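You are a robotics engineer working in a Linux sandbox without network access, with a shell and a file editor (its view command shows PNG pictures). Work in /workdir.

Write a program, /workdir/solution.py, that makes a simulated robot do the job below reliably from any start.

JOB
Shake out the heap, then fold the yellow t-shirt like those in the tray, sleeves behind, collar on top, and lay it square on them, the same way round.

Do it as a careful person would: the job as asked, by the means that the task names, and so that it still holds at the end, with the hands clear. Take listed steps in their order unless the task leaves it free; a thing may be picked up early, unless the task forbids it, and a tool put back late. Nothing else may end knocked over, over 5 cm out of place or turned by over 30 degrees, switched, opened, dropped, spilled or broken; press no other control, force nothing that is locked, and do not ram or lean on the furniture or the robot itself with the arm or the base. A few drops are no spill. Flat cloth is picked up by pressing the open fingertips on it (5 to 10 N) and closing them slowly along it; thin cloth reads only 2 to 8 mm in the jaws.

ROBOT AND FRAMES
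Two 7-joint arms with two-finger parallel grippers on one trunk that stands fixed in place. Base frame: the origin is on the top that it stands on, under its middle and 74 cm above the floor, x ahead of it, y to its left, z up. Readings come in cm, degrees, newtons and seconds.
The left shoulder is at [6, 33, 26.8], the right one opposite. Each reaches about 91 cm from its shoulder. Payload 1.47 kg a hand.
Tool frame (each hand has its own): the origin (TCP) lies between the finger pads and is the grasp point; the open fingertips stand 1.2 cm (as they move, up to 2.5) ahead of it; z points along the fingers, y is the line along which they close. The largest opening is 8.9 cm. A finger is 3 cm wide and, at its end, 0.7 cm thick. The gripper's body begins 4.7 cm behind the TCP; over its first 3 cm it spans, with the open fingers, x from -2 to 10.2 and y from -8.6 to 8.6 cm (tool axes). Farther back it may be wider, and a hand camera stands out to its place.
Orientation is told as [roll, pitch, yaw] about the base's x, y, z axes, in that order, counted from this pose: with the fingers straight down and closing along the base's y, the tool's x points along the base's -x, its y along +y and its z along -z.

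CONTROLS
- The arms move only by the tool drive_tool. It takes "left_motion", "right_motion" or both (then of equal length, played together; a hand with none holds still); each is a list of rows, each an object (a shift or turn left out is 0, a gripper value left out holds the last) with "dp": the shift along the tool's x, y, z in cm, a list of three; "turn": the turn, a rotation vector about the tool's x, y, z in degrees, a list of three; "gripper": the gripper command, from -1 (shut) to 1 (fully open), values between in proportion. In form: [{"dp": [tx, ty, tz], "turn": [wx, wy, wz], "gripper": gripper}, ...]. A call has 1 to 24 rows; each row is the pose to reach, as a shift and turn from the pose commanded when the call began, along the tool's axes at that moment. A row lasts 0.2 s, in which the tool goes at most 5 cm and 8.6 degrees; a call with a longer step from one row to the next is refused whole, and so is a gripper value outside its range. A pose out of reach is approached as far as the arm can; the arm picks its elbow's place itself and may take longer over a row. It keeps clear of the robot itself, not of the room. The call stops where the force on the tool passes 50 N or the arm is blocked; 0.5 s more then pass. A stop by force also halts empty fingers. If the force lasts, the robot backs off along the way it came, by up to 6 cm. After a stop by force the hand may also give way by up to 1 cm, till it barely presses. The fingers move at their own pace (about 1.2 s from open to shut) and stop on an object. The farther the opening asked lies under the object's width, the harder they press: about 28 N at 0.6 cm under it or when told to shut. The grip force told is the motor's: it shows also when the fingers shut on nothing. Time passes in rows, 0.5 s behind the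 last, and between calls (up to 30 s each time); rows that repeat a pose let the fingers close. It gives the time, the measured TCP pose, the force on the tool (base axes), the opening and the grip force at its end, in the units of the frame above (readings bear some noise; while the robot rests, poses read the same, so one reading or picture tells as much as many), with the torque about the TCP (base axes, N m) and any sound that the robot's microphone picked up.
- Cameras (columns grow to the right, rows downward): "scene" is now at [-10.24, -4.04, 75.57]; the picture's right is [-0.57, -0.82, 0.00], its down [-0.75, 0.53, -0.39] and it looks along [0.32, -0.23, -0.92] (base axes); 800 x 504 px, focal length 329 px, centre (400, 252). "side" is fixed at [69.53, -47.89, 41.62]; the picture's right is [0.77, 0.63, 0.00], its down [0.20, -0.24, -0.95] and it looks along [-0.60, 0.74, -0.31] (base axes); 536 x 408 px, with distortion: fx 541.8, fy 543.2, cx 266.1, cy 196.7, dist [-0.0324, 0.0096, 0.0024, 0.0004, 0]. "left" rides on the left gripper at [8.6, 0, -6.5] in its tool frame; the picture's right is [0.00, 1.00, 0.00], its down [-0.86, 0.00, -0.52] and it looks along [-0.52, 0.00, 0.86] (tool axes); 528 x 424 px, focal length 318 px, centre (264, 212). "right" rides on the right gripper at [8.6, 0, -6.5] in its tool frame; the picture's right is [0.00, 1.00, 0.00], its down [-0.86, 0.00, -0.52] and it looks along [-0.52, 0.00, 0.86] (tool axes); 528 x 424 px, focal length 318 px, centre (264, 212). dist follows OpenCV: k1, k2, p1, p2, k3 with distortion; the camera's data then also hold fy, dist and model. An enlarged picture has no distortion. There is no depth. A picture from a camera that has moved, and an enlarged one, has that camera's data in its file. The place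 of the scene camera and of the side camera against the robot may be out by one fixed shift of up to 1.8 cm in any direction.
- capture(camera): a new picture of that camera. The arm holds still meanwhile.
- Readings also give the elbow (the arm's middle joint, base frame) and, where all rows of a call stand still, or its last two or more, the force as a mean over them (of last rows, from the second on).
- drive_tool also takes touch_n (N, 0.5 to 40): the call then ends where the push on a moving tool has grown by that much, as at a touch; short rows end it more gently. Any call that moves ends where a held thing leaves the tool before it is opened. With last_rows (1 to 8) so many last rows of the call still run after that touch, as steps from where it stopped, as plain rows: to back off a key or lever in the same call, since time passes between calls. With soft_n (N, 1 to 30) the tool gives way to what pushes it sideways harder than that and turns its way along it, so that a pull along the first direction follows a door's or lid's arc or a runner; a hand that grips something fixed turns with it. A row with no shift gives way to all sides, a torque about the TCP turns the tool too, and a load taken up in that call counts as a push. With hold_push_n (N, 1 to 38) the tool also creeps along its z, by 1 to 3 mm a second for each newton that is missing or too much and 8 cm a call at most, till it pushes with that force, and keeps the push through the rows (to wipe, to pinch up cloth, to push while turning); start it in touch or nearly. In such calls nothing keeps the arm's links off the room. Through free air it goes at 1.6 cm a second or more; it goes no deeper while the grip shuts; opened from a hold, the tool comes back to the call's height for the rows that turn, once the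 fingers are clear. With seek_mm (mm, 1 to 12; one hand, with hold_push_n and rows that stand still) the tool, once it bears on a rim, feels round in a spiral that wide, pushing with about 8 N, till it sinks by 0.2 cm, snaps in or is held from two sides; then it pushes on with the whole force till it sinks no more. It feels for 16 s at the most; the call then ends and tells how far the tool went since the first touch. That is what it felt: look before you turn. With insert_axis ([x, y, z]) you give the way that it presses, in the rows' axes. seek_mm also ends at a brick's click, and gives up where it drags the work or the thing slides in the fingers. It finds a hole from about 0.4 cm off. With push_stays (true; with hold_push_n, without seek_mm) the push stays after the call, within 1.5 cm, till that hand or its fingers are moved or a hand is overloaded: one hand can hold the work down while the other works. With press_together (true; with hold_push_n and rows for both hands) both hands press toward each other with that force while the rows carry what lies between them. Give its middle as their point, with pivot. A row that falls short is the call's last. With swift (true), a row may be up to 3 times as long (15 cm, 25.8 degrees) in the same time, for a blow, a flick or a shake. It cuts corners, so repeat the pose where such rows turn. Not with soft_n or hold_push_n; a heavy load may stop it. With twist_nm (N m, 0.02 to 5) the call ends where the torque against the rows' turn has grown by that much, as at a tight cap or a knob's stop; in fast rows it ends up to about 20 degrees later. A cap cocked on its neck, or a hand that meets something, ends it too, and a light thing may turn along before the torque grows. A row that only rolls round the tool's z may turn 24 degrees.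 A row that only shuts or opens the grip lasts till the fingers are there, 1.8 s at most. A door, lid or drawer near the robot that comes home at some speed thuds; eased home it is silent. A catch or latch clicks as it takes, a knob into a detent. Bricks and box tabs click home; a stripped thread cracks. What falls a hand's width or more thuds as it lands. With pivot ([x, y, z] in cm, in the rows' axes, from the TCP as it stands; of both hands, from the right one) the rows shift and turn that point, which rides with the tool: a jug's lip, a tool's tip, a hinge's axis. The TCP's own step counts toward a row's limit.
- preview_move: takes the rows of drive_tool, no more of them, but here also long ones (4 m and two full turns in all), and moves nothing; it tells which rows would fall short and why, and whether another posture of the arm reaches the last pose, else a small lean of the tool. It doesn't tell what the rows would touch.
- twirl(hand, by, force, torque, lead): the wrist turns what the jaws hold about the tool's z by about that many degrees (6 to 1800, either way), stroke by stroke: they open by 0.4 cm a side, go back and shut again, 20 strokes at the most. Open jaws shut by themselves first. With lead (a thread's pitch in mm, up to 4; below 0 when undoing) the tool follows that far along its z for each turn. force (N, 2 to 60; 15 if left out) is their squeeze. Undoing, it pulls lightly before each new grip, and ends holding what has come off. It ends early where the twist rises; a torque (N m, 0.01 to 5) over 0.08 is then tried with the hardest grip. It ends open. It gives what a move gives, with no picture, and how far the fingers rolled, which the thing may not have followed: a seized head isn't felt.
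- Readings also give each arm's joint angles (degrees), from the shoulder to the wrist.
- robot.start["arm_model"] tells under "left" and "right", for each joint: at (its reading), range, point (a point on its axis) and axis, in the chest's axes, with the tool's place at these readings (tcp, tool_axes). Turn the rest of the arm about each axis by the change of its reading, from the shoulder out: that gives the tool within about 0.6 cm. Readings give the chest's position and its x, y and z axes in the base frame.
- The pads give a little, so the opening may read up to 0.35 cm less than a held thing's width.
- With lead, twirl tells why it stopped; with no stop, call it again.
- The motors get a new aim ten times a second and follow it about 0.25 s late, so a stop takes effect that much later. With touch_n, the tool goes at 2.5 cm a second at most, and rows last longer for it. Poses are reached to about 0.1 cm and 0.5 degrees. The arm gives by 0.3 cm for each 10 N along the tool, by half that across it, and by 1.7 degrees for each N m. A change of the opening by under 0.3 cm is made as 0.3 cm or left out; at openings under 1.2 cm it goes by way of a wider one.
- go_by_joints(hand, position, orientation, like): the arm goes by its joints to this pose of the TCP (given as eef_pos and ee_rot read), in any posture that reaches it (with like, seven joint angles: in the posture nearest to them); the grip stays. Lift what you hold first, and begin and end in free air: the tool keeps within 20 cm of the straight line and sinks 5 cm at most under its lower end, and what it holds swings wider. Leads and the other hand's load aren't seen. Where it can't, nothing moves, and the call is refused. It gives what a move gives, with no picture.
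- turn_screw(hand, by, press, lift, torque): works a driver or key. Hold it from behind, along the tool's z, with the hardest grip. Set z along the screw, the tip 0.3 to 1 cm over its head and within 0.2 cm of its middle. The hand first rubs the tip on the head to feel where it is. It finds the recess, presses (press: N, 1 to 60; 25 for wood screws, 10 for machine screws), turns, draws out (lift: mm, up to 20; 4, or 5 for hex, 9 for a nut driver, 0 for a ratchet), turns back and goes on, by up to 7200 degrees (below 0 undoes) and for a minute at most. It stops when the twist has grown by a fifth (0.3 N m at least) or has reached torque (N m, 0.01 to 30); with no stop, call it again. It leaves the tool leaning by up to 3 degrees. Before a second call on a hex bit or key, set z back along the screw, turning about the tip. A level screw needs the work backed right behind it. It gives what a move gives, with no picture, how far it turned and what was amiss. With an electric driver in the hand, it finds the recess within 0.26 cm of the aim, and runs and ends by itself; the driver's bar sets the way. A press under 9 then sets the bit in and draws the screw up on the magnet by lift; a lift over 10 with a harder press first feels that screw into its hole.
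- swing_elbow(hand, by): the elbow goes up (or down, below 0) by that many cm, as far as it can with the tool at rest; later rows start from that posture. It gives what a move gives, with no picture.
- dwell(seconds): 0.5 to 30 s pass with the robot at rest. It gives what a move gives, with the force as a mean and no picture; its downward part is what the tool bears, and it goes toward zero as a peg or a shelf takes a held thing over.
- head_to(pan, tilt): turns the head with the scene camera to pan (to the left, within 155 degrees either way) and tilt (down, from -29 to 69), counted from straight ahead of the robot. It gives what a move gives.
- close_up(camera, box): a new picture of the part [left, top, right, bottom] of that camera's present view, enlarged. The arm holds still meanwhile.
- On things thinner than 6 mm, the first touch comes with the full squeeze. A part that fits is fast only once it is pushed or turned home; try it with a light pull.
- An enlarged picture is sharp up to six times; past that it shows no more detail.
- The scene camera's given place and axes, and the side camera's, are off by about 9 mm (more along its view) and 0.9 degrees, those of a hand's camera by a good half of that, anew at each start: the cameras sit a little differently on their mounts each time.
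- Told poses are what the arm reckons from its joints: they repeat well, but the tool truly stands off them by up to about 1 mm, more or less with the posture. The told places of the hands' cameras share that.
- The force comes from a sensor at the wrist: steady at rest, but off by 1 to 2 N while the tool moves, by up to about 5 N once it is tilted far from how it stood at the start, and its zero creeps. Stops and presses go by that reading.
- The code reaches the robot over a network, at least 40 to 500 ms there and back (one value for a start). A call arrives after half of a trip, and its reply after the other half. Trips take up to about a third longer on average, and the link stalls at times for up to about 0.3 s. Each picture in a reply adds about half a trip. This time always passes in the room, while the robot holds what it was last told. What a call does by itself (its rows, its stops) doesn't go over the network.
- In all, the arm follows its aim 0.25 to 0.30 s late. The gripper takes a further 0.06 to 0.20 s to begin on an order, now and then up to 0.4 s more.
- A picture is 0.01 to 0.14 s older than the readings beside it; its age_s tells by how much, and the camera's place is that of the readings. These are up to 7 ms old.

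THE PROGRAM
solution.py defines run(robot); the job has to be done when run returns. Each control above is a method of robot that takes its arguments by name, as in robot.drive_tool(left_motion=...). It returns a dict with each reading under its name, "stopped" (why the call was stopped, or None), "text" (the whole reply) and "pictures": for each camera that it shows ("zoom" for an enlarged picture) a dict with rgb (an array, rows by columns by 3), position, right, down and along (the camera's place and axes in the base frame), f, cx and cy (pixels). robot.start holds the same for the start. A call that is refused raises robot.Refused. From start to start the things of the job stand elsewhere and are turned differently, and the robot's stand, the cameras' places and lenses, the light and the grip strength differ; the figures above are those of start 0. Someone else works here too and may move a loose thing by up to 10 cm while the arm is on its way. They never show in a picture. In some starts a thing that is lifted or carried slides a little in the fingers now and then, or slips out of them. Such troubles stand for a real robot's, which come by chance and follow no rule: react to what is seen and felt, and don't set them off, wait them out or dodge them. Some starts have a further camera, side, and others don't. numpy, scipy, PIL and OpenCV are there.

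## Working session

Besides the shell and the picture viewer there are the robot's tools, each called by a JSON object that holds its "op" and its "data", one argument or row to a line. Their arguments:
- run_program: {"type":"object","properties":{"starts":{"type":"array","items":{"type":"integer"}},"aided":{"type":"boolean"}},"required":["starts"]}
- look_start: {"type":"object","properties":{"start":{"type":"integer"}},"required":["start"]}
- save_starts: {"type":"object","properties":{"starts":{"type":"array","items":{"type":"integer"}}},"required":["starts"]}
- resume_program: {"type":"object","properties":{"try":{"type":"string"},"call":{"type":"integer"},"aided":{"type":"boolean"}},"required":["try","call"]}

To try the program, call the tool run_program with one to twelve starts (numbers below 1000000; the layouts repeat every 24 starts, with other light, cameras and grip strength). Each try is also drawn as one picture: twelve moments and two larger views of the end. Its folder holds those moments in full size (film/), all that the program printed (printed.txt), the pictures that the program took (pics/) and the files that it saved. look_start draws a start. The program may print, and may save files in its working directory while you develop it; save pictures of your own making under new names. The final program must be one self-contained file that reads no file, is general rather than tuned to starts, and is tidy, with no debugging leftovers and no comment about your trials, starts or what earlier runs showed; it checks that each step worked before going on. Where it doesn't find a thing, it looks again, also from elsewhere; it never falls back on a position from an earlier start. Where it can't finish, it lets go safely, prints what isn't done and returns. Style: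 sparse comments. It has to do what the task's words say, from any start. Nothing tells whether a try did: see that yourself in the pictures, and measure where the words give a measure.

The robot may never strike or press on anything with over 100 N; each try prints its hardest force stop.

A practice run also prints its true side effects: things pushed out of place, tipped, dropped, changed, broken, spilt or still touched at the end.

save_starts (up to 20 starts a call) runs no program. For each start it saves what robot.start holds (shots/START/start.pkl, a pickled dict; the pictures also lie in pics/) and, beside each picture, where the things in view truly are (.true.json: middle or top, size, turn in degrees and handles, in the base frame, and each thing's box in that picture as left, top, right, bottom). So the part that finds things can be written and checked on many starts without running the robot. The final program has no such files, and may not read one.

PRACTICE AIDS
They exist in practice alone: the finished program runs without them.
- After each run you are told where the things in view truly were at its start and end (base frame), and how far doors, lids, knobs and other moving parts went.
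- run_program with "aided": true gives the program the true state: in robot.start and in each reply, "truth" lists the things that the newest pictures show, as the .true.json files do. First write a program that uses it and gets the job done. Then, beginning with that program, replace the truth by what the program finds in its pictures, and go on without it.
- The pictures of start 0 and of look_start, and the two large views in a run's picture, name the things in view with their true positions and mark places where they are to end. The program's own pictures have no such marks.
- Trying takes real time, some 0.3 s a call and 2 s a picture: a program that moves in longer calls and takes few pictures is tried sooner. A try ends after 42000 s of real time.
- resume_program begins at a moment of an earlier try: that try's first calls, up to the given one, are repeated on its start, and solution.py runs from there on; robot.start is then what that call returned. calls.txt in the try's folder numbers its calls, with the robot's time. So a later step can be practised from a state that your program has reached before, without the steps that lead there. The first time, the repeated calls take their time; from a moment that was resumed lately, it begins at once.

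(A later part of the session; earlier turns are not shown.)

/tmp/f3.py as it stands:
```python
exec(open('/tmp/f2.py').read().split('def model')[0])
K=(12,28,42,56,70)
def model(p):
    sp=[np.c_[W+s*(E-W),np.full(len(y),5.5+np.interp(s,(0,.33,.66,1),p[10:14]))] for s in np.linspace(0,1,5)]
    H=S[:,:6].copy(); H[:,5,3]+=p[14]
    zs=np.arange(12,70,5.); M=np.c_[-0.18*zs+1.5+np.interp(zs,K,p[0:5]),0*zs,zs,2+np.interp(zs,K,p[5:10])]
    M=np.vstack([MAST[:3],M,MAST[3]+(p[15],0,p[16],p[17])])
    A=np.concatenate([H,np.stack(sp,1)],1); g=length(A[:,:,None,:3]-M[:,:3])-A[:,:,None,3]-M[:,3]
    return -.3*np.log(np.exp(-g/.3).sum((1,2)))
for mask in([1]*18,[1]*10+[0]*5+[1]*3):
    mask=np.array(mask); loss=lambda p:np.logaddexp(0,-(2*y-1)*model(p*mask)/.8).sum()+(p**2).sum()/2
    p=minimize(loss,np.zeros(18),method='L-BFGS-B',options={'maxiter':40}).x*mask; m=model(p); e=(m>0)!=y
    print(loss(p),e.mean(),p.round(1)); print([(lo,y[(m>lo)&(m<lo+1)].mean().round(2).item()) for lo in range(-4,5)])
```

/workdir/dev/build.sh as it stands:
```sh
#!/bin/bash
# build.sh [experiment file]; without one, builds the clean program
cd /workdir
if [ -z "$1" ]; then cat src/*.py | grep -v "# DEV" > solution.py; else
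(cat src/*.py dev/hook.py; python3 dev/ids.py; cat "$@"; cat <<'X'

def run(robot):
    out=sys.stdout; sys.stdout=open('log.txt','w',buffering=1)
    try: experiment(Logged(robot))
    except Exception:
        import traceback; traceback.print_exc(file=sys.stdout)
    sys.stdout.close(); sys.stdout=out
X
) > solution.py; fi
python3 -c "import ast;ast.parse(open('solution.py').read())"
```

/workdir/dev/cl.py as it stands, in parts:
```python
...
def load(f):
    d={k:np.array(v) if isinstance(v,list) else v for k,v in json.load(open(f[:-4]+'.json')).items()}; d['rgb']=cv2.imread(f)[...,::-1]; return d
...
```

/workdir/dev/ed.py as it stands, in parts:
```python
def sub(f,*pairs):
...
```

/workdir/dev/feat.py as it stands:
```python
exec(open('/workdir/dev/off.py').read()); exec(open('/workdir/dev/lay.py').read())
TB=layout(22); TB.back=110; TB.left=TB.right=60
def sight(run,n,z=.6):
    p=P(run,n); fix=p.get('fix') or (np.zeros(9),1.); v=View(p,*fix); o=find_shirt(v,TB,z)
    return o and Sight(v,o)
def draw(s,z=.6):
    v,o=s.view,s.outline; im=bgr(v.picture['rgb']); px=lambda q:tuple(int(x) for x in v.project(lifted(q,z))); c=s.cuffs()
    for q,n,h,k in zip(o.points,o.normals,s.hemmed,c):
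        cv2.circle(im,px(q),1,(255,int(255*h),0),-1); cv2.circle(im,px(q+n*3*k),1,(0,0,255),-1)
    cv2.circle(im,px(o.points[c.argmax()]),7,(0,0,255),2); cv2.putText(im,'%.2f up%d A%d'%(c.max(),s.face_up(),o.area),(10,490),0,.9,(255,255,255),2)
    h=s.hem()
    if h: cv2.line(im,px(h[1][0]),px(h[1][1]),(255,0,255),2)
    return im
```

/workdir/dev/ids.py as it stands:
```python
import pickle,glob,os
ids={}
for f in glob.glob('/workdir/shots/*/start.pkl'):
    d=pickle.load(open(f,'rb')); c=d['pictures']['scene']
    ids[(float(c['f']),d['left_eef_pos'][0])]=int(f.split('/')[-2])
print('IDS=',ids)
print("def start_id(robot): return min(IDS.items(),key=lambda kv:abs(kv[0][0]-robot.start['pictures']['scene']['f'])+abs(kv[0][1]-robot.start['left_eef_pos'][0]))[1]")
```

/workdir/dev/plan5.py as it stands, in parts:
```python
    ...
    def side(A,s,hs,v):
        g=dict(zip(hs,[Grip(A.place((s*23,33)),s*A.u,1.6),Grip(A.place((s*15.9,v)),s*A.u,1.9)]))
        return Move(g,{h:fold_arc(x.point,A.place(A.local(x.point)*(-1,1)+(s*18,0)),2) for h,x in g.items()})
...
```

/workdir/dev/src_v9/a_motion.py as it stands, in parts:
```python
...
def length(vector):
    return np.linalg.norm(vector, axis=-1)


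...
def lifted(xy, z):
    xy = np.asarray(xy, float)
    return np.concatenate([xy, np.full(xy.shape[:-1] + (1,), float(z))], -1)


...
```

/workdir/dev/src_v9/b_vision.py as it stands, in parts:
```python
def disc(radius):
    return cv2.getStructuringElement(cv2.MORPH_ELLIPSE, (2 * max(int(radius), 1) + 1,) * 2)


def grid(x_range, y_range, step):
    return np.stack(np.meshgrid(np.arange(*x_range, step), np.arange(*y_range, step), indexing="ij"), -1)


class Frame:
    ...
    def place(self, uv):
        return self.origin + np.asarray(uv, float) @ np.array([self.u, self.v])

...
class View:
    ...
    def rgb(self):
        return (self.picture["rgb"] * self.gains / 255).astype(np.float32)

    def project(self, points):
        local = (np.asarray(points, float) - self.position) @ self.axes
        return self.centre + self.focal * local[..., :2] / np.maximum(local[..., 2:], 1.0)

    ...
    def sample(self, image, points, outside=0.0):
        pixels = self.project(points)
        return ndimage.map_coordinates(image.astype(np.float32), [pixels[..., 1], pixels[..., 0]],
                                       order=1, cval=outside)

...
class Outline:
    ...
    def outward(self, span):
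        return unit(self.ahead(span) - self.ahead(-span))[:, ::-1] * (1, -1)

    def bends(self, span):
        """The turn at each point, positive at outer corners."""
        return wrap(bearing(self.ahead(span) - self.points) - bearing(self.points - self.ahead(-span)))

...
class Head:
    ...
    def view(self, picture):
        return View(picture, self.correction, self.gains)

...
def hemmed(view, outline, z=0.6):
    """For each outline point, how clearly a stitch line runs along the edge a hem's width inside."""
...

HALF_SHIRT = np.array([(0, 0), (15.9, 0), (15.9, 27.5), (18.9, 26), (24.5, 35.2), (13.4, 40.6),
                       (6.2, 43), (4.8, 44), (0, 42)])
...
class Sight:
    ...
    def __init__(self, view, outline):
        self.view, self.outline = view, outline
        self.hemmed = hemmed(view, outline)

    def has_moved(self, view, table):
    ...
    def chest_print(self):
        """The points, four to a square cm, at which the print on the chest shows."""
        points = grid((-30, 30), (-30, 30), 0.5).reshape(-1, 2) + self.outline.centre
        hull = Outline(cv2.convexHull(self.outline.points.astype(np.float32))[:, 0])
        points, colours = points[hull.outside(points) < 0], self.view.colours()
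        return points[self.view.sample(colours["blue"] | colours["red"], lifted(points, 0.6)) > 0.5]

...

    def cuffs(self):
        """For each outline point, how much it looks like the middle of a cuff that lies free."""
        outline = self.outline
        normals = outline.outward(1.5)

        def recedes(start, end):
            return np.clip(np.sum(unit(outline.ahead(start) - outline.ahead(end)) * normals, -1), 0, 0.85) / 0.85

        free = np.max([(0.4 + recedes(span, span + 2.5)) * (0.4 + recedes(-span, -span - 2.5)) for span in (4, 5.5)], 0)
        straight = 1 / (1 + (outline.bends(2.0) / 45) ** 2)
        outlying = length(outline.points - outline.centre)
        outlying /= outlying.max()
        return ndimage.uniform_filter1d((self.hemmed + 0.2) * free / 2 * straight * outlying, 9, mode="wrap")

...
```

```bash
cd /workdir; cat src/d_job.py
```

```text
AIMS = [(0, 62), (155, 69), (-155, 69), (75, 66), (-75, 66)]
ROUNDS = 5
HALF_FOLD, ROUNDED_EDGES = 39.0, 1.0
HEM_ZONE, SLEEVE_ZONE = (0, 8), (24, 44)
HEM_CORNER, WAIST, DROOP = 3.5, 12.5, 35
RISE, EASE = 0, 1.2


def aims_at(xy):
    """The head's aims, the likeliest for this place first."""
    return sorted(AIMS[:3], key=lambda aim: abs(wrap(aim[0] - bearing(xy)))) + AIMS[3:]


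class Job:
    """Each stage looks at the shirt, then either finds its goal reached or makes one move toward it."""

    def __init__(self, robot):
        self.arms = Arms(robot)
        self.head, self.hands = Head(self.arms), Handler(self.arms)
        self.behind, self.sighted = False, set()
        self.table = self.ground = self.spreading = self.folding = self.shirt = None
        self.shaken, self.missed, self.watchful = False, [], True
        globals()["FIX"] = lambda: (self.head.correction, self.head.gains)  # DEV

    def face(self, behind, hands=HANDS):
        """Takes the hands to the front or the back, where the camera is first matched to the fingertips."""
        self.arms.park(behind, hands)
        if behind in self.sighted:
            return
        self.sighted.add(behind)
        for x, y in ((-30, 15), (-50, 9)) if behind else ((34, 26), (52, 9)):
            goals = {hand: pose((x, y * SIDE[hand]), 14, azimuth(hand, (x, y * SIDE[hand])), (0, 35 * SIDE[hand]))
                     for hand in hands}
            self.arms.follow(self.arms.route({hand: swing(hand, self.arms.tip(hand), goal, 3)
                                              for hand, goal in goals.items()}).stages[0], 6.0)
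            self.head.look(*aims_at((x, y))[0])
            for hand in hands:
                self.head.sight_fingertips(hand)
        print("calib", np.round(self.head.correction, 3).tolist(), len(self.head.sightings), np.abs(self.head.misses(self.head.correction)).max())  # DEV
        self.arms.park(behind, hands)

    def find_pile(self, near):
        for aim in aims_at(near):
            rough = find_pile(self.head.look(*aim), PILE_TOP)
            if rough and self.head.shows(rough.outline.points):
                pile = find_pile(self.head.zoom(lifted(rough.outline.points, PILE_TOP), 6), PILE_TOP)
                if pile:
                    pile.size += ROUNDED_EDGES
                    print("pile", pile.frame.origin, pile.frame.angle, pile.size)  # DEV
                    return pile
        raise GiveUp("the pile in the tray was not found")

    def survey(self):
        self.arms.park(False)
        self.head.look()
        self.head.balance_white()
        front = self.head.wide
        near = self.find_pile((1, 0)).frame.origin
        self.behind = bool(near[0] < 5)
        self.face(self.behind)
        self.table = Table(self.head.view(front), self.head.look(*AIMS[1]) if self.behind else None)
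        self.plan(near)
        return True

    def plan(self, near):
        self.table.pile = self.find_pile(near)
        self.ground = Ground(self.table, self.behind)
        self.spreading, self.folding = self.ground.folding_places()
        print("table", self.table.front, self.table.back, self.table.left, self.table.right, "place", self.folding.origin, self.folding.angle)  # DEV

    def follow_tray(self):
        """Plans anew round the tray; if it stands where it stood, its colour is no guide in this light."""
        before = self.table.pile.frame.origin
        self.arms.park(self.behind)
        with contextlib.suppress(GiveUp):
            self.plan(before)
        self.watchful = length(self.table.pile.frame.origin - before) > 1

    def see(self, z=0.6, near=None):
        for aim in aims_at(self.spreading.origin if near is None else near):
            rough = find_shirt(self.head.look(*aim), self.table, z)
            if rough and self.head.shows(rough.points):
                view = self.head.zoom(lifted(rough.points, z), 4)
                print("SEE")  # DEV
                return Sight(view, find_shirt(view, self.table, z) or rough)
        raise GiveUp("the yellow shirt was not found on the table")

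    def take(self, sight, *moves, margin=-4):
        def confirm():
            view = self.head.look(*self.head.aim)
            if self.watchful and self.table.pile_has_moved(view):
                raise TrayMoved("the tray has been moved")
            if sight.has_moved(view, self.table):
                raise Setback("the shirt has been moved")
        free = [move for move in moves if all(map(self.table.admits, move.grips.values()))]
        return self.hands.take(free, margin, confirm)

    def best_cuff(self, sight, hand, weights=1.0):
        """The score and grip of the edge that is most like a cuff, among those that suit the hand."""
        points = sight.outline.points
        fingers = points + np.multiply.outer((-2.5, 2.5), sight.outline.outward(1.5))
        open_ground = (self.table.clear(fingers).min(0) > 2) & (self.table.inside(points) > 1)
        radius = length(points - SHOULDER[hand][:2])
        in_reach = np.interp(radius, (16, 23, 69, 80), (0.01, 1, 1, 0.01))
        scores = (sight.cuffs() + 0.01) * weights * open_ground * in_reach
        for point in self.missed:
            scores *= np.interp(length(points - point), (4, 6), (0.4, 1))
        if not open_ground.any():
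            raise Spoilt("no edge of the shirt lies free")
        print("cuff", hand, scores.max(), sight.edge(scores.argmax()))  # DEV
        return scores.max(), Grip(*sight.edge(scores.argmax()))

    def draw_out(self, sight):
        """Lifts the shirt by a cuff and lays it out on the working side; gives the hand, which keeps its hold."""
        lead, other = self.ground.sides
        hand = other if self.best_cuff(sight, other)[0] > 1.3 * self.best_cuff(sight, lead)[0] else lead
        if (sight.outline.centre[0] < -3) != self.behind:
            self.face(not self.behind, [hand])
            sight = self.see(near=sight.outline.centre)
        _, grip = self.best_cuff(sight, hand)
        self.missed.append(grip.point)
        lift, lay = self.take(sight, dragging(hand, grip, self.ground.dragging_line(hand)))
        self.hands.carry(lift, 7.0)
        self.missed.clear()
        self.hands.carry(lay, 5.0)
        return hand

    def stretch_and_shake(self):
        """Shakes the shirt out between both hands and lays it down."""
        def hanger(limit=99.0, slack=0.0):
            points = {hand: self.arms.tip(hand)[XY] for hand in self.ground.sides}
            width = min(length(np.subtract(*points.values())) - slack, limit)
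            return Hanger(points, width, 30, self.spreading.moved(35))

        loose = hanger(limit=39)
        self.hands.carry(*self.hands.ways(loose.lift(-17)), 6.0)
        self.hands.carry(*self.hands.ways(hanger().ways([(loose.goal.moved(-17), loose.height, 54)])), touch_n=3.5)
        taut = hanger(slack=2.5)
        print("span", taut.width + 2.5)  # DEV
        shake, lay = self.hands.ways(taut.shake(-17), taut.lay(-1))
        self.hands.carry(shake, 13.0)
        self.hands.carry(lay, 5.0)

    def far_cuff(self, sight, held):
        """Weights for the outline of a trailing shirt: its free cuff is at the far end, on the side of the print."""
        points, chest = sight.outline.points, sight.chest_print()
        far = length(points - held)
        weights = np.interp(far.max() - far, (2.5, 7, 20), (1, 0.15, 0.01))
        if len(chest) > 1:
            line = Frame(held, bearing(sight.outline.centre - held))
            side = np.clip(line.local(chest.mean(0))[0] / 3, -1, 1)
            weights *= np.interp(side * line.local(points)[:, 0], (-5, -1), (0.2, 1))
        return weights

    def hang_by_cuffs(self, sight):
        """Ends with the hem in view. If a corner of the hem was taken instead, the other cuff comes to lie free."""
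        first = self.draw_out(sight)
        second = OTHER[first]
        wipes = {hand: 5 * side * self.spreading.u for hand, side in self.ground.sides.items()}
        sight = self.see()
        _, grip = self.best_cuff(sight, second, self.far_cuff(sight, self.arms.tip(first)[XY]))
        for _ in range(2):
            self.take(sight, Move({second: grip}))
            self.stretch_and_shake()
            held = [self.arms.tip(hand)[XY] for hand in (first, second)]
            self.hands.release({second: wipes[second]}, 3.2)
            self.arms.park(self.behind, [second])
            sight = self.see()
            distances = [length(sight.outline.points - point) for point in held]
            score, grip = self.best_cuff(sight, second, (distances[0] > 25) & (distances[1] > 12))
            if sight.hem_side() or score < 0.6:
                break
        self.hands.release({first: wipes[first]}, 3.2)

    def hang_by_hem(self, sight, hem, ends):
        """Shakes the shirt out by its hem and lays it face down, or crosswise if the hands have to change over."""
        def move(order, goal, trail=1):
            held = dict(zip(self.ground.sides, order))
            goal = Frame(goal.moved(1.5).origin, goal.angle + 180 * (trail < 0))
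            points = {hand: grip.point for hand, grip in held.items()}
            hanger = Hanger(points, length(np.subtract(*points.values())) + 0.6, 42, goal)
            return Move(held, hanger.lift(20 * trail), hanger.shake(20 * trail), hanger.lay(trail))

        def corner(end, side):
            choices = [Grip(sight.edge_near(end - inset * side * hem.u)[0], -hem.v) for inset in (2.4, 4, 6)]
            return max(choices, key=self.table.admits)

        grips = [corner(end, side) for end, side in zip(ends, (-1, 1))]
        grips = grips[::-1] if sight.face_up() else grips
        goal = self.spreading
        if abs(wrap(between(grips[0].point, grips[1].point).angle - self.ground.angle)) < 110:
            moves = [move(grips, goal)]
        else:
            goal = self.ground.turning_place()
            moves = [move(grips[::-1], goal, trail) for trail in (0.75, -0.75)]
        lift, shake, lay = self.take(sight, *moves)
        self.shirt, self.shaken = None, False
        self.hands.carry(lift, 6.0)
        self.hands.carry(shake, 13.0)
        self.hands.carry(lay)
        self.hands.release({hand: -2.5 * goal.v for hand in HANDS})
        self.shirt, self.shaken = goal, goal is self.spreading

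    def lies_flat(self, sight):
        frame = sight.fit(self.shirt, BODY)
        misfit, sleeves = sight.misfit(frame, BODY), [sight.extent(frame, side, *SLEEVE_ZONE) for side in (-1, 1)]
        print("flat", frame.origin, frame.angle, misfit.mean(), misfit.max(), sleeves, sight.face_up())  # DEV
        if misfit.mean() < 1.5:
            self.shirt = frame
        return (misfit.mean() < 0.6 and misfit.max() < 3 and min(sleeves) > 16.5 and not sight.face_up()
                and length(frame.place(BODY) - self.spreading.place(BODY)).max() < 7)

    def shake_out(self):
        sight = self.see()
        if self.shaken and self.lies_flat(sight):
            return True
        hem = sight.hem(self.shirt)
        print("hem", hem and hem[1].tolist(), sight.face_up())  # DEV
        if hem:
            with contextlib.suppress(OutOfReach):
                return self.hang_by_hem(sight, *hem)
        self.shirt, self.shaken = None, False
        return self.hang_by_cuffs(sight)

    def crease(self):
        return self.table.pile.size[0] / 2 - 0.1

    def follow_shirt(self, sight):
        """Refits the shirt's frame to those of its edges that are not folded in."""
        model = [BODY[np.abs(BODY[:, 0]) < self.crease() - 1]]
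        model += [BODY[side * BODY[:, 0] > 15] for side in (-1, 1)
                  if min(sight.extent(self.shirt, side, low, low + 7) for low in (0, 15)) > 14]
        self.shirt = sight.fit(self.shirt, np.vstack(model), 3.0)
        misfit = sight.misfit(self.shirt, model[0])
        print("fit", self.shirt.origin, self.shirt.angle, misfit.mean(), misfit.max(), np.array([[sight.extent(self.shirt, s, *b) for b in ((0, 5), (10, 20), (24, 32), (32, 44))] for s in (-1, 1)]).round(1).tolist())  # DEV
        if misfit.mean() > 1.0:
            raise Spoilt("the shirt has lost its shape")

    def seam_grip(self, sight, side, v):
        """The grip on the side seam at this height, if it still lies out there."""
        u = sight.extent(self.shirt, side, v - 1, v + 1)
        return Grip(self.shirt.place((side * u, v)), side * self.shirt.u, 1.9) if u > self.crease() + 4 else None

    def sleeve_grip(self, sight, side):
        """The grip on the sleeve, if it still lies out; a seam that is folded in has drawn it toward the hem."""
        u, v = sight.outermost(self.shirt, side, *SLEEVE_ZONE)
        if u < self.crease() + 3:
            return None
        if u > 16.4:
            v = np.clip(v - 2, 31 if self.seam_grip(sight, side, WAIST) else 27.5, 33.5)
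        edge, normal = sight.edge_near(self.shirt.place((side * u, v)))
        return Grip(edge, normal + 0.5 * side * self.shirt.u, 1.6)

    def fold_side(self, sight, side, sleeve):
        """Folds with both hands if they reach, else with the nearer one: first the seam, next time the sleeve."""
        def arcs(shirt, points, raised=0.7):
            ways = {}
            for hand, point in points.items():
                u, v = shirt.local(point) * (side, 1)
                alone = len(points) == 1
                if v > SLEEVE_ZONE[0]:
                    (u, v), height = sleeve_laid_out((u, v), DROOP if alone else 46), 2.5
                    overlap = -EASE if alone else -0.9
                else:
                    v, overlap, height = v + RISE * alone, 1.6, 1.9
                end = shirt.place((side * (2 * self.crease() - overlap - raised / 10 - u), v))
                ways[hand] = fold_arc(point, end, height, raised)
            return ways

        def move(held):
            if not draw:
                return Move(held, arcs(shirt, {hand: grip.point for hand, grip in held.items()}))
            ways = {hand: drawing(grip.point, draw * side * shirt.u + along * shirt.v) for hand, grip in held.items()}
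            ends = {hand: way[-1][XY] for hand, way in ways.items()}
            return Move(held, ways, arcs(shirt.moved(0, side * draw), ends, DRAW_HEIGHT))

        shirt, corner, stages = self.shirt, self.seam_grip(sight, side, HEM_CORNER), None
        draw, along = shirt.local(self.folding.origin) * (side, 1)
        draw, along = min(draw, DRAW + 2) * (draw > 4), np.clip(along + 1.5, -2, 2)
        if corner:
            with contextlib.suppress(OutOfReach):
                stages = self.take(sight, *(move({hand: sleeve, OTHER[hand]: corner}) for hand in HANDS),
                                   margin=-2 if draw else 1.5)
        if not stages:
            draw, grip = 0, self.seam_grip(sight, side, WAIST) or sleeve
            stages = self.take(sight, *(move({hand: grip}) for hand in HANDS))
        print("side", side, list(stages[0]), draw, shirt.local(self.arms.tip(list(stages[0])[0])[XY]), shirt.local(at_tips(list(stages[-1].values())[0][-1])[XY]))  # DEV
        self.shirt = shirt.moved(0, side * draw)
        self.hands.carry(stages[0])
        if draw:
            trailing_edges = shirt.local(sight.outline.points[::4])
            trailing_edges = trailing_edges[np.abs(side * trailing_edges[:, 0] + 6) < 11]
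            self.shirt = self.see().fit(self.shirt, trailing_edges, 3.0)
            print("drawn", shirt.local(self.shirt.origin), self.shirt.angle - shirt.angle)  # DEV
            points = {hand: self.arms.tip(hand)[XY] for hand in HANDS}
            self.hands.carry(*self.hands.ways(arcs(self.shirt, points, DRAW_HEIGHT)))
        self.hands.release({hand: -3.5 * side * shirt.u for hand in stages[0]})

    def fold_corner(self, sight, side):
        """Folds in a corner of the hem that did not follow the sleeve."""
        shirt = self.shirt
        u, v = sight.outermost(shirt, side, *HEM_ZONE)
        grip = Grip(*sight.edge_near(shirt.place((side * u, v + 2.5))), 1.9)
        grip.opening += 1
        arc = fold_arc(grip.point, shirt.place((side * (2 * self.crease() - 16), 3.2)), 1.9,
                       turn=wrap(bearing(side * shirt.u) - bearing(grip.normal)))
        ways, = self.take(sight, *(Move({hand: grip}, {hand: arc}) for hand in HANDS))
        print("corner", side, u, v, list(ways))  # DEV
        self.hands.carry(ways)
        self.hands.release({hand: -3.5 * side * shirt.u for hand in ways})

    def fold_sides(self):
        sight = self.see()
        self.follow_shirt(sight)
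        first = int(np.sign(self.spreading.local(self.folding.origin)[0]))
        for side in (first, -first):
            sleeve = self.sleeve_grip(sight, side)
            if sleeve:
                return self.fold_side(sight, side, sleeve)
            waist = sight.extent(self.shirt, side, 15, 22)
            if sight.extent(self.shirt, side, *HEM_ZONE) > min(waist, self.crease()) + 1.2:
                return self.fold_corner(sight, side)
        return True

    def fold_in_half(self):
        sight = self.see(1.2)
        if Packet(sight.outline, self.shirt.angle).is_like(self.table.pile):
            return True
        self.follow_shirt(sight)
        shirt, grips = self.shirt, {}
        for hand, side in self.ground.sides.items():
            edge = sight.extent(shirt, side, 1, 6)
            grips[hand] = Grip(shirt.place((side * np.clip(6.2, edge - 2.6, edge - 1.5), 0)), -shirt.v, 2.6, 8)
        shoulders = [side * sight.extent(shirt, side, 30, 42) for side in (-1, 1)]
        apart = length(np.subtract(*(grip.point for grip in grips.values())))
        apart = np.clip(np.ptp(shoulders) - 5.2, apart - 1.5, apart)
        goal = shirt.moved(2.6 + HALF_FOLD, np.mean(shoulders))
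        arcs = {hand: fold_arc(grips[hand].point, goal.place((side * apart / 2, 0)), 3)
                for hand, side in self.ground.sides.items()}
        self.hands.carry(*self.take(sight, Move(grips, arcs)))
        self.hands.release({hand: 2.5 * shirt.v for hand in grips})

    def stack(self):
        """Takes the packet at its fold and lays it over onto the pile, which brings the collar on top."""
        pile = self.table.pile = self.find_pile(self.table.pile.frame.origin)
        sight = self.see(1.2)
        packet = Packet(sight.outline, self.shirt.angle)
        if not packet.is_like(pile):
            raise Spoilt("the folded shirt has come apart")
        fold = packet.frame.moved(-packet.size[1] / 2)
        grips = {hand: Grip(fold.place((side * (sight.extent(fold, side, 1, 6) - 2.4), 0)), -fold.v, 4, 8, 0.9)
                 for hand, side in self.ground.sides.items()}
        points = {hand: grip.point for hand, grip in grips.items()}
        goal = Frame(pile.frame.place((0, 4.1 - pile.size[1] / 2)), pile.frame.angle + 180)
        hanger = Hanger(points, length(np.subtract(*points.values())), 20.5, goal)
        peel, lay = self.take(sight, Move(grips, hanger.peel(-hanger.drop), hanger.lay(-1, PILE_TOP + 2.1)))
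        lay = {hand: [unwound(at, pile.frame.v) for at in way] for hand, way in lay.items()}
        print("stack end", [w[-1] for w in lay.values()])  # DEV
        if min(self.arms.width(hand) for hand in HANDS) < 0.5:
            self.hands.release({hand: -2 * fold.v for hand in HANDS}, 3.2)
            raise Setback("not all layers are in the fingers")
        try:
            self.hands.carry(peel)
            self.hands.carry(lay, 2.5)
            self.hands.release({hand: 3 * goal.v for hand in grips})
        except Setback as setback:
            print(f"Letting go early: {setback}.")
            self.let_go()
        return True

    def pat_down(self):
        pile = self.table.pile
        self.arms.park(self.behind)
        for place in ((0, 1), (-4.5, -8), (4.5, -8)):
            with contextlib.suppress(OutOfReach):
                self.hands.pat(pile.frame.place(place), pile.frame.angle, PILE_TOP)
        self.arms.park(self.behind)
        return True

    def inspect(self):
        pile = self.table.pile
        laid = self.see(PILE_TOP + 2, pile.frame.origin).on_pile(pile)
        local = pile.frame.local(laid.outline.points)
        edges = np.array([-local.min(0), local.max(0)]) - pile.size / 2
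        print("edges", edges.ravel(), laid.frame.angle - pile.frame.angle, laid.size, laid.fill)  # DEV
        skew = abs(wrap(laid.frame.angle - pile.frame.angle))
        print("collar", laid.collar_offset())  # DEV
        if max(np.abs(edges).max(), laid.collar_offset()) > TOLERANCE or skew > 9 or not laid.is_like(pile):
            raise Spoilt("the shirt does not lie square on the pile")
        return True

    def clear_pile(self):
        """Takes the shirt back to the table if it lies on the pile, pinching it well away from the tray's rim."""
        pile = self.table.pile
        outline = self.see(PILE_TOP + 2, pile.frame.origin).outline
        spots = pile.frame.place(grid((-4, 5), (-6, 7), 2.0).reshape(-1, 2))
        depths = -outline.outside(spots)
        if depths.max() < 1.5:
            return True
        grip = Grip(spots[depths.argmax()] + 2 * pile.frame.v, pile.frame.v, 3.5, 0, PILE_TOP + 1.5)
        lift, lay = self.hands.take([dragging(hand, grip, self.ground.dragging_line(hand)) for hand in HANDS], -4)
        self.hands.carry(lift, 7.0)
        self.hands.carry(lay, 5.0)
        self.hands.release({hand: (0, 0) for hand in lay}, 3.2)

    def let_go(self):
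        """Lays down whatever hangs from the hands, then opens and lifts them."""
        hanging = [hand for hand in self.ground.sides if self.hands.holds(hand) and self.arms.tip(hand)[Z] > 10][:1] \
            if self.ground else []
        for hand in sorted(HANDS, key=lambda hand: hand in hanging):
            with contextlib.suppress(Setback):
                if hand in hanging:
                    tip, line = self.arms.tip(hand), self.ground.dragging_line(hand)
                    turn = azimuth(hand, line.place((0, DIAGONAL / 2))) - tip[HEADING]
                    self.arms.park(self.behind, [OTHER[hand]])
                    for ways in self.hands.ways(*trailing(hand, pose(tip, tip[Z], 0), line, turn)):
                        self.arms.follow(ways, 6.0)
            with contextlib.suppress(Setback):
                if self.hands.holds(hand) or self.arms.tip(hand)[Z] < 10:
                    self.hands.release({hand: (0, 0)})

    def complete(self, stage, moves):
        for _ in range(moves + 1):
            print("STAGE", stage.__name__)  # DEV
            try:
                if stage():
                    return
            except Setback as setback:
                print(f"Trying again: {setback}.")
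                self.let_go()
                if isinstance(setback, TrayMoved):
                    self.follow_tray()
            self.arms.park(self.behind)
            checkpoint(self, stage)  # DEV
        raise Spoilt("a step failed again and again")

    def work(self):
        self.complete(self.survey, 2)
        stages = [(self.clear_pile, 3), (self.shake_out, 10), (self.fold_sides, 7), (self.fold_in_half, 3),
                  (self.stack, 3), (self.pat_down, 1), (self.inspect, 0)]
        for first in [1] + [0] * (ROUNDS - 1):
            try:
                for stage, moves in stages[first:]:
                    if skip(stage): continue  # DEV
                    self.complete(stage, moves)
                return
            except Spoilt as spoilt:
                print(f"Starting over: {spoilt}.")
                restart(self)  # DEV
                self.shaken = False
        raise GiveUp("the shirt would not fold neatly")


def run(robot):
    job = Job(robot)
    try:
        job.work()
        print("The shirt is folded and lies on the pile.")
    except (GiveUp, Spoilt, robot.Refused) as reason:
        job.let_go()
        job.arms.park(job.behind)
        print(f"The shirt is not neatly folded on the pile: {reason}.")
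```

```bash
cd /workdir; cat dev/ft.py; echo ------; cat dev/ft2.py; echo -----; cat dev/f3.py; echo ----; cat dev/hook.py; echo ---; cat dev/ed.py
```

```text
exec(open('/workdir/dev/cl.py').read())
from multiprocessing import Pool
cv2.setNumThreads(1)
def seam_map(view,outline):
    scale=view.scale(lifted(outline.centre,.6))
    g=cv2.GaussianBlur(np.log(view.rgb[...,:2].mean(-1)+.02),(0,0),.06*scale)
    a,b=(cv2.GaussianBlur(np.minimum(cv2.morphologyEx(g,k,disc(.25*scale)),.15),(0,0),.3*scale) for k in(cv2.MORPH_TOPHAT,cv2.MORPH_BLACKHAT))
    m=np.minimum(a,b)
    base=np.median(view.sample(m,lifted(outline.centre+.6*(outline.points-outline.centre),.6)))
    return np.clip((m-base-.008)/.025,0,1)
def one(d):
    s=sight(d['r'],d['n'])
    if not s: return None
    o=s.outline; m=seam_map(s.view,o); n=o.outward(1.5)
    dep=np.arange(.5,16,.25); lat=np.arange(-4,4.1,1.)
    pts=o.points[:,None,None]-n[:,None,None]*dep[:,None]+(n[:,::-1]*(1,-1))[:,None,None]*lat[:,None,None]
    S=s.view.sample(m,lifted(pts,.6))*(o.outside(pts[:,:,::4]).repeat(4,2)[:,:,:len(dep)]<0)
    rec=lambda a,b:np.clip(np.sum(unit(o.ahead(a)-o.ahead(b))*n,-1),0,.85)/.85
    free=np.max([(.4+rec(sp,sp+2.5))*(.4+rec(-sp,-sp-2.5)) for sp in(4,5.5)],0)
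    return dict(d,pts=o.points,n1=n,S=S.astype(np.float16),old=s.cuffs(),hemmed=s.hemmed,free=free,bend2=o.bends(2.),bend35=o.bends(3.5),centre=o.centre,prn=s.chest_print(),area=o.area)
if __name__=='__main__':
    D=pickle.load(open('/workdir/dev/ds.pkl','rb'))
    with Pool(os.cpu_count()) as p: F=[f for f in p.map(one,D,8) if f]
    pickle.dump(F,open('/tmp/ft.pkl','wb')); print(len(F))
------
exec(open('/workdir/dev/cl.py').read())
F=pickle.load(open('/tmp/ft.pkl','rb')); dep=np.arange(.5,16,.25)
sm=lambda x,n=9:ndimage.uniform_filter1d(x,n,mode='wrap')
for f in F:
    S=f['S'].astype(np.float32); f['lab']=np.min([length(f['pts']-c[:2]) for c in f['corners'][2:]],0)
    f['near']=S[:,2:7][:,:,(dep>1.2)&(dep<3.6)].max(2).mean(1)
    arm=S[:,:,(dep>5.5)&(dep<14)].max(2); f['arm']=np.sort(arm,1)[:,-5:].mean(1)
    f['out']=length(f['pts']-f['centre']); f['out']/=f['out'].max()
    f['long']=ndimage.uniform_filter1d(f['hemmed']*(np.abs(f['bend35'])<40),81,mode='wrap')
G=[f for f in F if f['again'] and f['cuff'] and f['k']!=1]
T=[f for f in F if f['cuff'] and f['k']==1]
H=[f for f in F if not f['again'] and f['cuff'] and f['k']==0]
def score(f,a=.2,b=.3,c=.8,e=1,g=.7):
    return sm((f['hemmed']+a)*f['free']/2/(1+(f['bend2']/45)**2)*f['out']**e*(b+f['arm'])*(1-c*f['near'])*(1-g*np.clip((f['long']-.45)/.3,0,1)))
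def acc(X,fn): return np.mean([f['lab'][fn(f).argmax()]<7.5 for f in X])
if __name__=='__main__':
    print(len(G),len(T),len(H))
    for nm,fn in [('old',lambda f:f['old'])]+[(str(k),lambda f,k=k:score(f,**k)) for k in({},dict(b=.1),dict(b=1),dict(c=0),dict(c=.95),dict(e=0),dict(e=.5),dict(g=0),dict(a=.1),dict(a=.05,b=.15,e=.5))]:
        print(nm,[round(acc(X,fn),2) for X in(G,T,H)])
-----
VAR={}
def skip(stage): return False
def checkpoint(J,stage):
    if time.time()-J.arms.robot.t0>VAR.get('limit',7000): raise KeyboardInterrupt
def restart(J):
    if VAR.get('once'): raise KeyboardInterrupt
def finish(robot):
    print('END',[(t['name'],t['centre'],t.get('corners'),t.get('top_z')) for t in robot.dwell(seconds=.5).get('truth',[]) if 'yellow' in t['name'] or 'green' in t['name']])
main=run
def experiment(robot):
    try: main(robot)
    except KeyboardInterrupt: print('TIME')
    finish(robot)
----

import time, pickle, sys
np.set_printoptions(suppress=True, precision=1, linewidth=200)
class Logged:
    def __init__(s, robot):
        s.r=robot; s.start=robot.start; s.Refused=robot.Refused; s.n=0; s.t0=time.time(); s.tr=None
    def __getattr__(s, name):
        def f(**k):
            s.n+=1
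            try: o=getattr(s.r,name)(**k)
            except s.Refused as e:
                print(s.n,name,'REFUSED',e); raise
            ex={a:b for a,b in k.items() if not a.endswith('_motion') and a not in('like','position','orientation')}
            nr=[len(b) for a,b in k.items() if a.endswith('_motion')]
            print('#%d'%s.n,name,nr[:1],ex,'T%.0f'%(time.time()-s.t0),'t',o.get('t'),o.get('stopped') or '',o['text'][:260] if name=='preview_move' else '',flush=True)
            if 'left_eef_pos' in o:
                for h in HANDS:
                    if h+'_motion' in k or k.get('hand')==h:
                        print('    ',h[0],*[o[h+q] for q in('_eef_pos','_ee_rot','_ft_force','_width','_finger_force')],np.round(o[h+'_joint angles']).astype(int))
                for l in o['text'].split('\n'):
                    if not l.startswith(('t:','left_','right_','chest','head','left joints','right joints')): print('     !',l[:300])
            for t in o.get('truth',[]):
                if 'yellow' in t['name'] and name=='drive_tool':
                    q=str([t.get(a) for a in('own_corners','neck','lies_open','top_z')])
                    if q!=s.tr: print('     T',q)
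                    s.tr=q
            for c,p in o.get('pictures',{}).items():
                d=dict(p); d['rgb']=cv2.imencode('.png',p['rgb'])[1]; d['truth']=o.get('truth'); d['fix']=globals().get('FIX',lambda:None)()
                pickle.dump(d,open('p%03d.pkl'%s.n,'wb'))
            return o
        return f
---
def sub(f,*pairs):
    p='/workdir/src/'+{'a':'a_motion','b':'b_vision','c':'c_moves','d':'d_job'}[f]+'.py'; s=open(p).read()
    for a,b in zip(pairs[::2],pairs[1::2]):
        if isinstance(a,tuple):
            i=s.index(a[0]); j=s.index(a[1],i+1); s=s[:i]+b+s[j:]
        else:
            assert s.count(a)==1,(s.count(a),a); s=s.replace(a,b)
    open(p,'w').write(s)
```

```bash
cd /workdir; cat dev/cl.py; echo ----; cat dev/ds.py; nproc; ls /tmp/ft.pkl; diff <(cat dev/src_v9/*.py) <(cat src/*.py)
```

```text
# helpers for clean runs
exec(open('/workdir/dev/feat.py').read())
import json,re
np.set_printoptions(precision=1,suppress=True)
def load(f):
    d={k:np.array(v) if isinstance(v,list) else v for k,v in json.load(open(f[:-4]+'.json')).items()}; d['rgb']=cv2.imread(f)[...,::-1]; return d
def files(r): return sorted(glob.glob(f'/workdir/runs/{r}/pics/*.png'),key=lambda f:int(os.path.basename(f).split('_')[0]))
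def head(r):
    sc=[f for f in files(r) if 'scene' in f and os.path.exists(f[:-4]+'.json')]
    H=Head(None); H.wide=next(p for p in map(load,sc) if abs(p['right'][1]+1)<.01 and abs(p['along'][2]+.883)<.01); H.balance_white(); return H
def csight(H,f,z=.6):
    v=H.view(load(f)); o=find_shirt(v,TB,z); return o and Sight(v,o)
def rect(s,fr,ur=(-28,28),vr=(-4,48),k=9,label='',z=.6,model=True):
    v=s.view; px=v.project(lifted(fr.place(grid(ur,vr,1/k)),z)).astype(np.float32)
    im=np.ascontiguousarray(cv2.remap(bgr(v.picture['rgb']),px[...,0],px[...,1],1).transpose(1,0,2)[::-1])
    q=lambda uv:(int((uv[0]-ur[0])*k),int((vr[1]-uv[1])*k))
    if model:
        for u in(-9.4,0,9.4): cv2.line(im,q((u,-3)),q((u,47)),(0,0,255),1)
        for p in SHIRT: cv2.circle(im,q(p),1,(255,0,0),-1)
    cv2.putText(im,label,(2,16),0,.6,(255,255,255),2); return im
def sheet(ims,c):
    while len(ims)%c: ims.append(ims[0]*0)
    cv2.imwrite('/workdir/view/a.jpg',np.vstack([np.hstack(ims[i:i+c]) for i in range(0,len(ims),c)]))
----
# collects the shake-out sights with truth
exec(open('/workdir/dev/cl.py').read())
def nums(l): return [float(x) for x in re.findall(r'-?\d+\.?\d*(?:e-?\d+)?',l)]
D=[]
for d in sorted(glob.glob('/workdir/runs/0[2-9]*')):
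    r=os.path.basename(d)
    if not os.path.exists(d+'/log.txt'): continue
    st='';forced=False;cur=None;k=0
    for l in open(d+'/log.txt'):
        if l[0]=='#': n=int(l.split()[0][1:])
        if 'Starting over' in l: forced=True
        if l.startswith('STAGE'): st=l.split()[1]; k=0
        if l.startswith('SEE') and st=='shake_out' and os.path.exists(d+'/p%03d.pkl'%n):
            p=P(r,n); t=[t for t in p['truth'] or [] if 'yellow' in t['name']]
            if t: cur=dict(r=r,n=n,k=k,again=forced,corners=np.array(t[0]['own_corners']),neck=np.array(t[0]['neck']),cuff=[],flat=None,hem=False); D.append(cur)
            k+=1
        if cur and l.startswith('cuff'): cur['cuff'].append((l[5],nums(l)))
        if cur and l.startswith('flat '): cur['flat']=nums(l)
        if cur and l.startswith('hem [['): cur['hem']=True
pickle.dump(D,open('/workdir/dev/ds.pkl','wb')); print(len(D),sum(d['again'] for d in D),sum(bool(d['cuff']) for d in D),sum(bool(d['cuff']) and d['again'] for d in D))
2
/tmp/ft.pkl
1141c1141,1142
< HEM_CORNER, WAIST, DROOP = 3.5, 12, 35
---
> HEM_CORNER, WAIST, DROOP = 3.5, 12.5, 35
> RISE, EASE = 0, 1.2
1395c1396
<                 overlap, height = 1.6, 1.9
---
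>                 alone = len(points) == 1
1397c1398,1401
<                     (u, v), overlap, height = sleeve_laid_out((u, v), DROOP if len(points) == 1 else 46), -0.4, 2.5
---
>                     (u, v), height = sleeve_laid_out((u, v), DROOP if alone else 46), 2.5
>                     overlap = -EASE if alone else -0.9
>                 else:
>                     v, overlap, height = v + RISE * alone, 1.6, 1.9
```

```bash
cd /workdir; cat > /tmp/e.py <<'EOF'
exec(open('dev/ed.py').read())
sub('b',
'''HALF_SHIRT = np.array(''',
'''def seam_map(view, outline):
    """For each pixel inside the outline, how clearly it lies on a seam: a light and a dark line side by side."""
    scale = view.scale(lifted(outline.centre, 0.6))
    grey = cv2.GaussianBlur(np.log(view.rgb[..., :2].mean(-1) + 0.02), (0, 0), 0.06 * scale)
    lines = [cv2.morphologyEx(grey, kind, disc(0.25 * scale)) for kind in (cv2.MORPH_TOPHAT, cv2.MORPH_BLACKHAT)]
    paired = np.min([cv2.GaussianBlur(np.minimum(line, 0.15), (0, 0), 0.3 * scale) for line in lines], axis=0)
    plain = np.median(view.sample(paired, lifted(outline.centre + 0.6 * (outline.points - outline.centre), 0.6)))
    inside = cv2.fillPoly(np.zeros_like(grey), [view.project(lifted(outline.points, 0.6)).astype(np.int32)], 1)
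    return inside * np.clip((paired - plain - 0.008) / 0.025, 0, 1)


HALF_SHIRT = np.array(''',
'''    def cuffs(self):
''',
'''    def seams(self, points):
        """How clearly a seam crosses each of the lines of points."""
        return self.view.sample(self.seam_map, lifted(points, 0.6)).max(-1)

    def sleeves(self):
        """For each outline point, how well what lies round it fits a sleeve: a short hem, and the armhole's seam."""
        def seams(half_width, depths):
            across, deep = np.split(grid((-half_width, half_width + 0.1), depths, 0.25)[::4], 2, -1)
            normals = outline.outward(1.5)[:, None, None]
            return self.seams(outline.points[:, None, None] + across * normals[..., ::-1] * (1, -1) - deep * normals)

        outline = self.outline
        armhole, collar = np.sort(seams(4, (5.75, 14)))[:, -5:].mean(1), seams(2, (1.25, 3.6)).mean(1)
        hem = ndimage.uniform_filter1d(self.hemmed * (np.abs(outline.bends(3.5)) < 40), 81, mode="wrap")
        fit = (0.15 + armhole) * (1 - 0.8 * collar) * np.interp(hem, (0.45, 0.75), (1, 0.3))
        return ndimage.maximum_filter1d(np.minimum(ndimage.uniform_filter1d(fit, 9, mode="wrap"), 1), 21, mode="wrap")

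    def cuffs(self):
''',
'''        self.hemmed = hemmed(view, outline)
''','''        self.hemmed, self.seam_map = hemmed(view, outline), seam_map(view, outline)
''')
EOF
python3 /tmp/e.py; dev/build.sh; head -20 dev/feat.py
cat > dev/ft3.py <<'EOF'
exec(open('/workdir/dev/cl.py').read())
from multiprocessing import Pool
cv2.setNumThreads(1)
def one(d):
    s=sight(d['r'],d['n'])
    if not s: return None
    o=s.outline; h=s.hem()
    hv=None
    if h:
        half=length(h[1][0]-h[1][1])/2
        hv=s.seams(h[0].place(grid((5-half,half-5),(3,10),.25)).transpose(1,0,2)).mean()
    return dict(d,pts=o.points,old=s.cuffs(),sl=s.sleeves(),hv=hv,hends=h and h[1],centre=o.centre,prn=s.chest_print())
if __name__=='__main__':
    D=pickle.load(open('/workdir/dev/ds.pkl','rb'))
    with Pool(2) as p: F=[f for f in p.map(one,D,8) if f]
    pickle.dump(F,open('/tmp/ft3.pkl','wb')); print(len(F))
EOF
time python3 dev/ft3.py
```

```text
exec(open('/workdir/dev/off.py').read()); exec(open('/workdir/dev/lay.py').read())
TB=layout(22); TB.back=110; TB.left=TB.right=60
def sight(run,n,z=.6):
    p=P(run,n); fix=p.get('fix') or (np.zeros(9),1.); v=View(p,*fix); o=find_shirt(v,TB,z)
    return o and Sight(v,o)
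def draw(s,z=.6):
    v,o=s.view,s.outline; im=bgr(v.picture['rgb']); px=lambda q:tuple(int(x) for x in v.project(lifted(q,z))); c=s.cuffs()
    for q,n,h,k in zip(o.points,o.normals,s.hemmed,c):
        cv2.circle(im,px(q),1,(255,int(255*h),0),-1); cv2.circle(im,px(q+n*3*k),1,(0,0,255),-1)
    cv2.circle(im,px(o.points[c.argmax()]),7,(0,0,255),2); cv2.putText(im,'%.2f up%d A%d'%(c.max(),s.face_up(),o.area),(10,490),0,.9,(255,255,255),2)
    h=s.hem()
    if h: cv2.line(im,px(h[1][0]),px(h[1][1]),(255,0,255),2)
    return im
995
real	0m42.481s
user	1m14.542s
sys	0m8.557s
```

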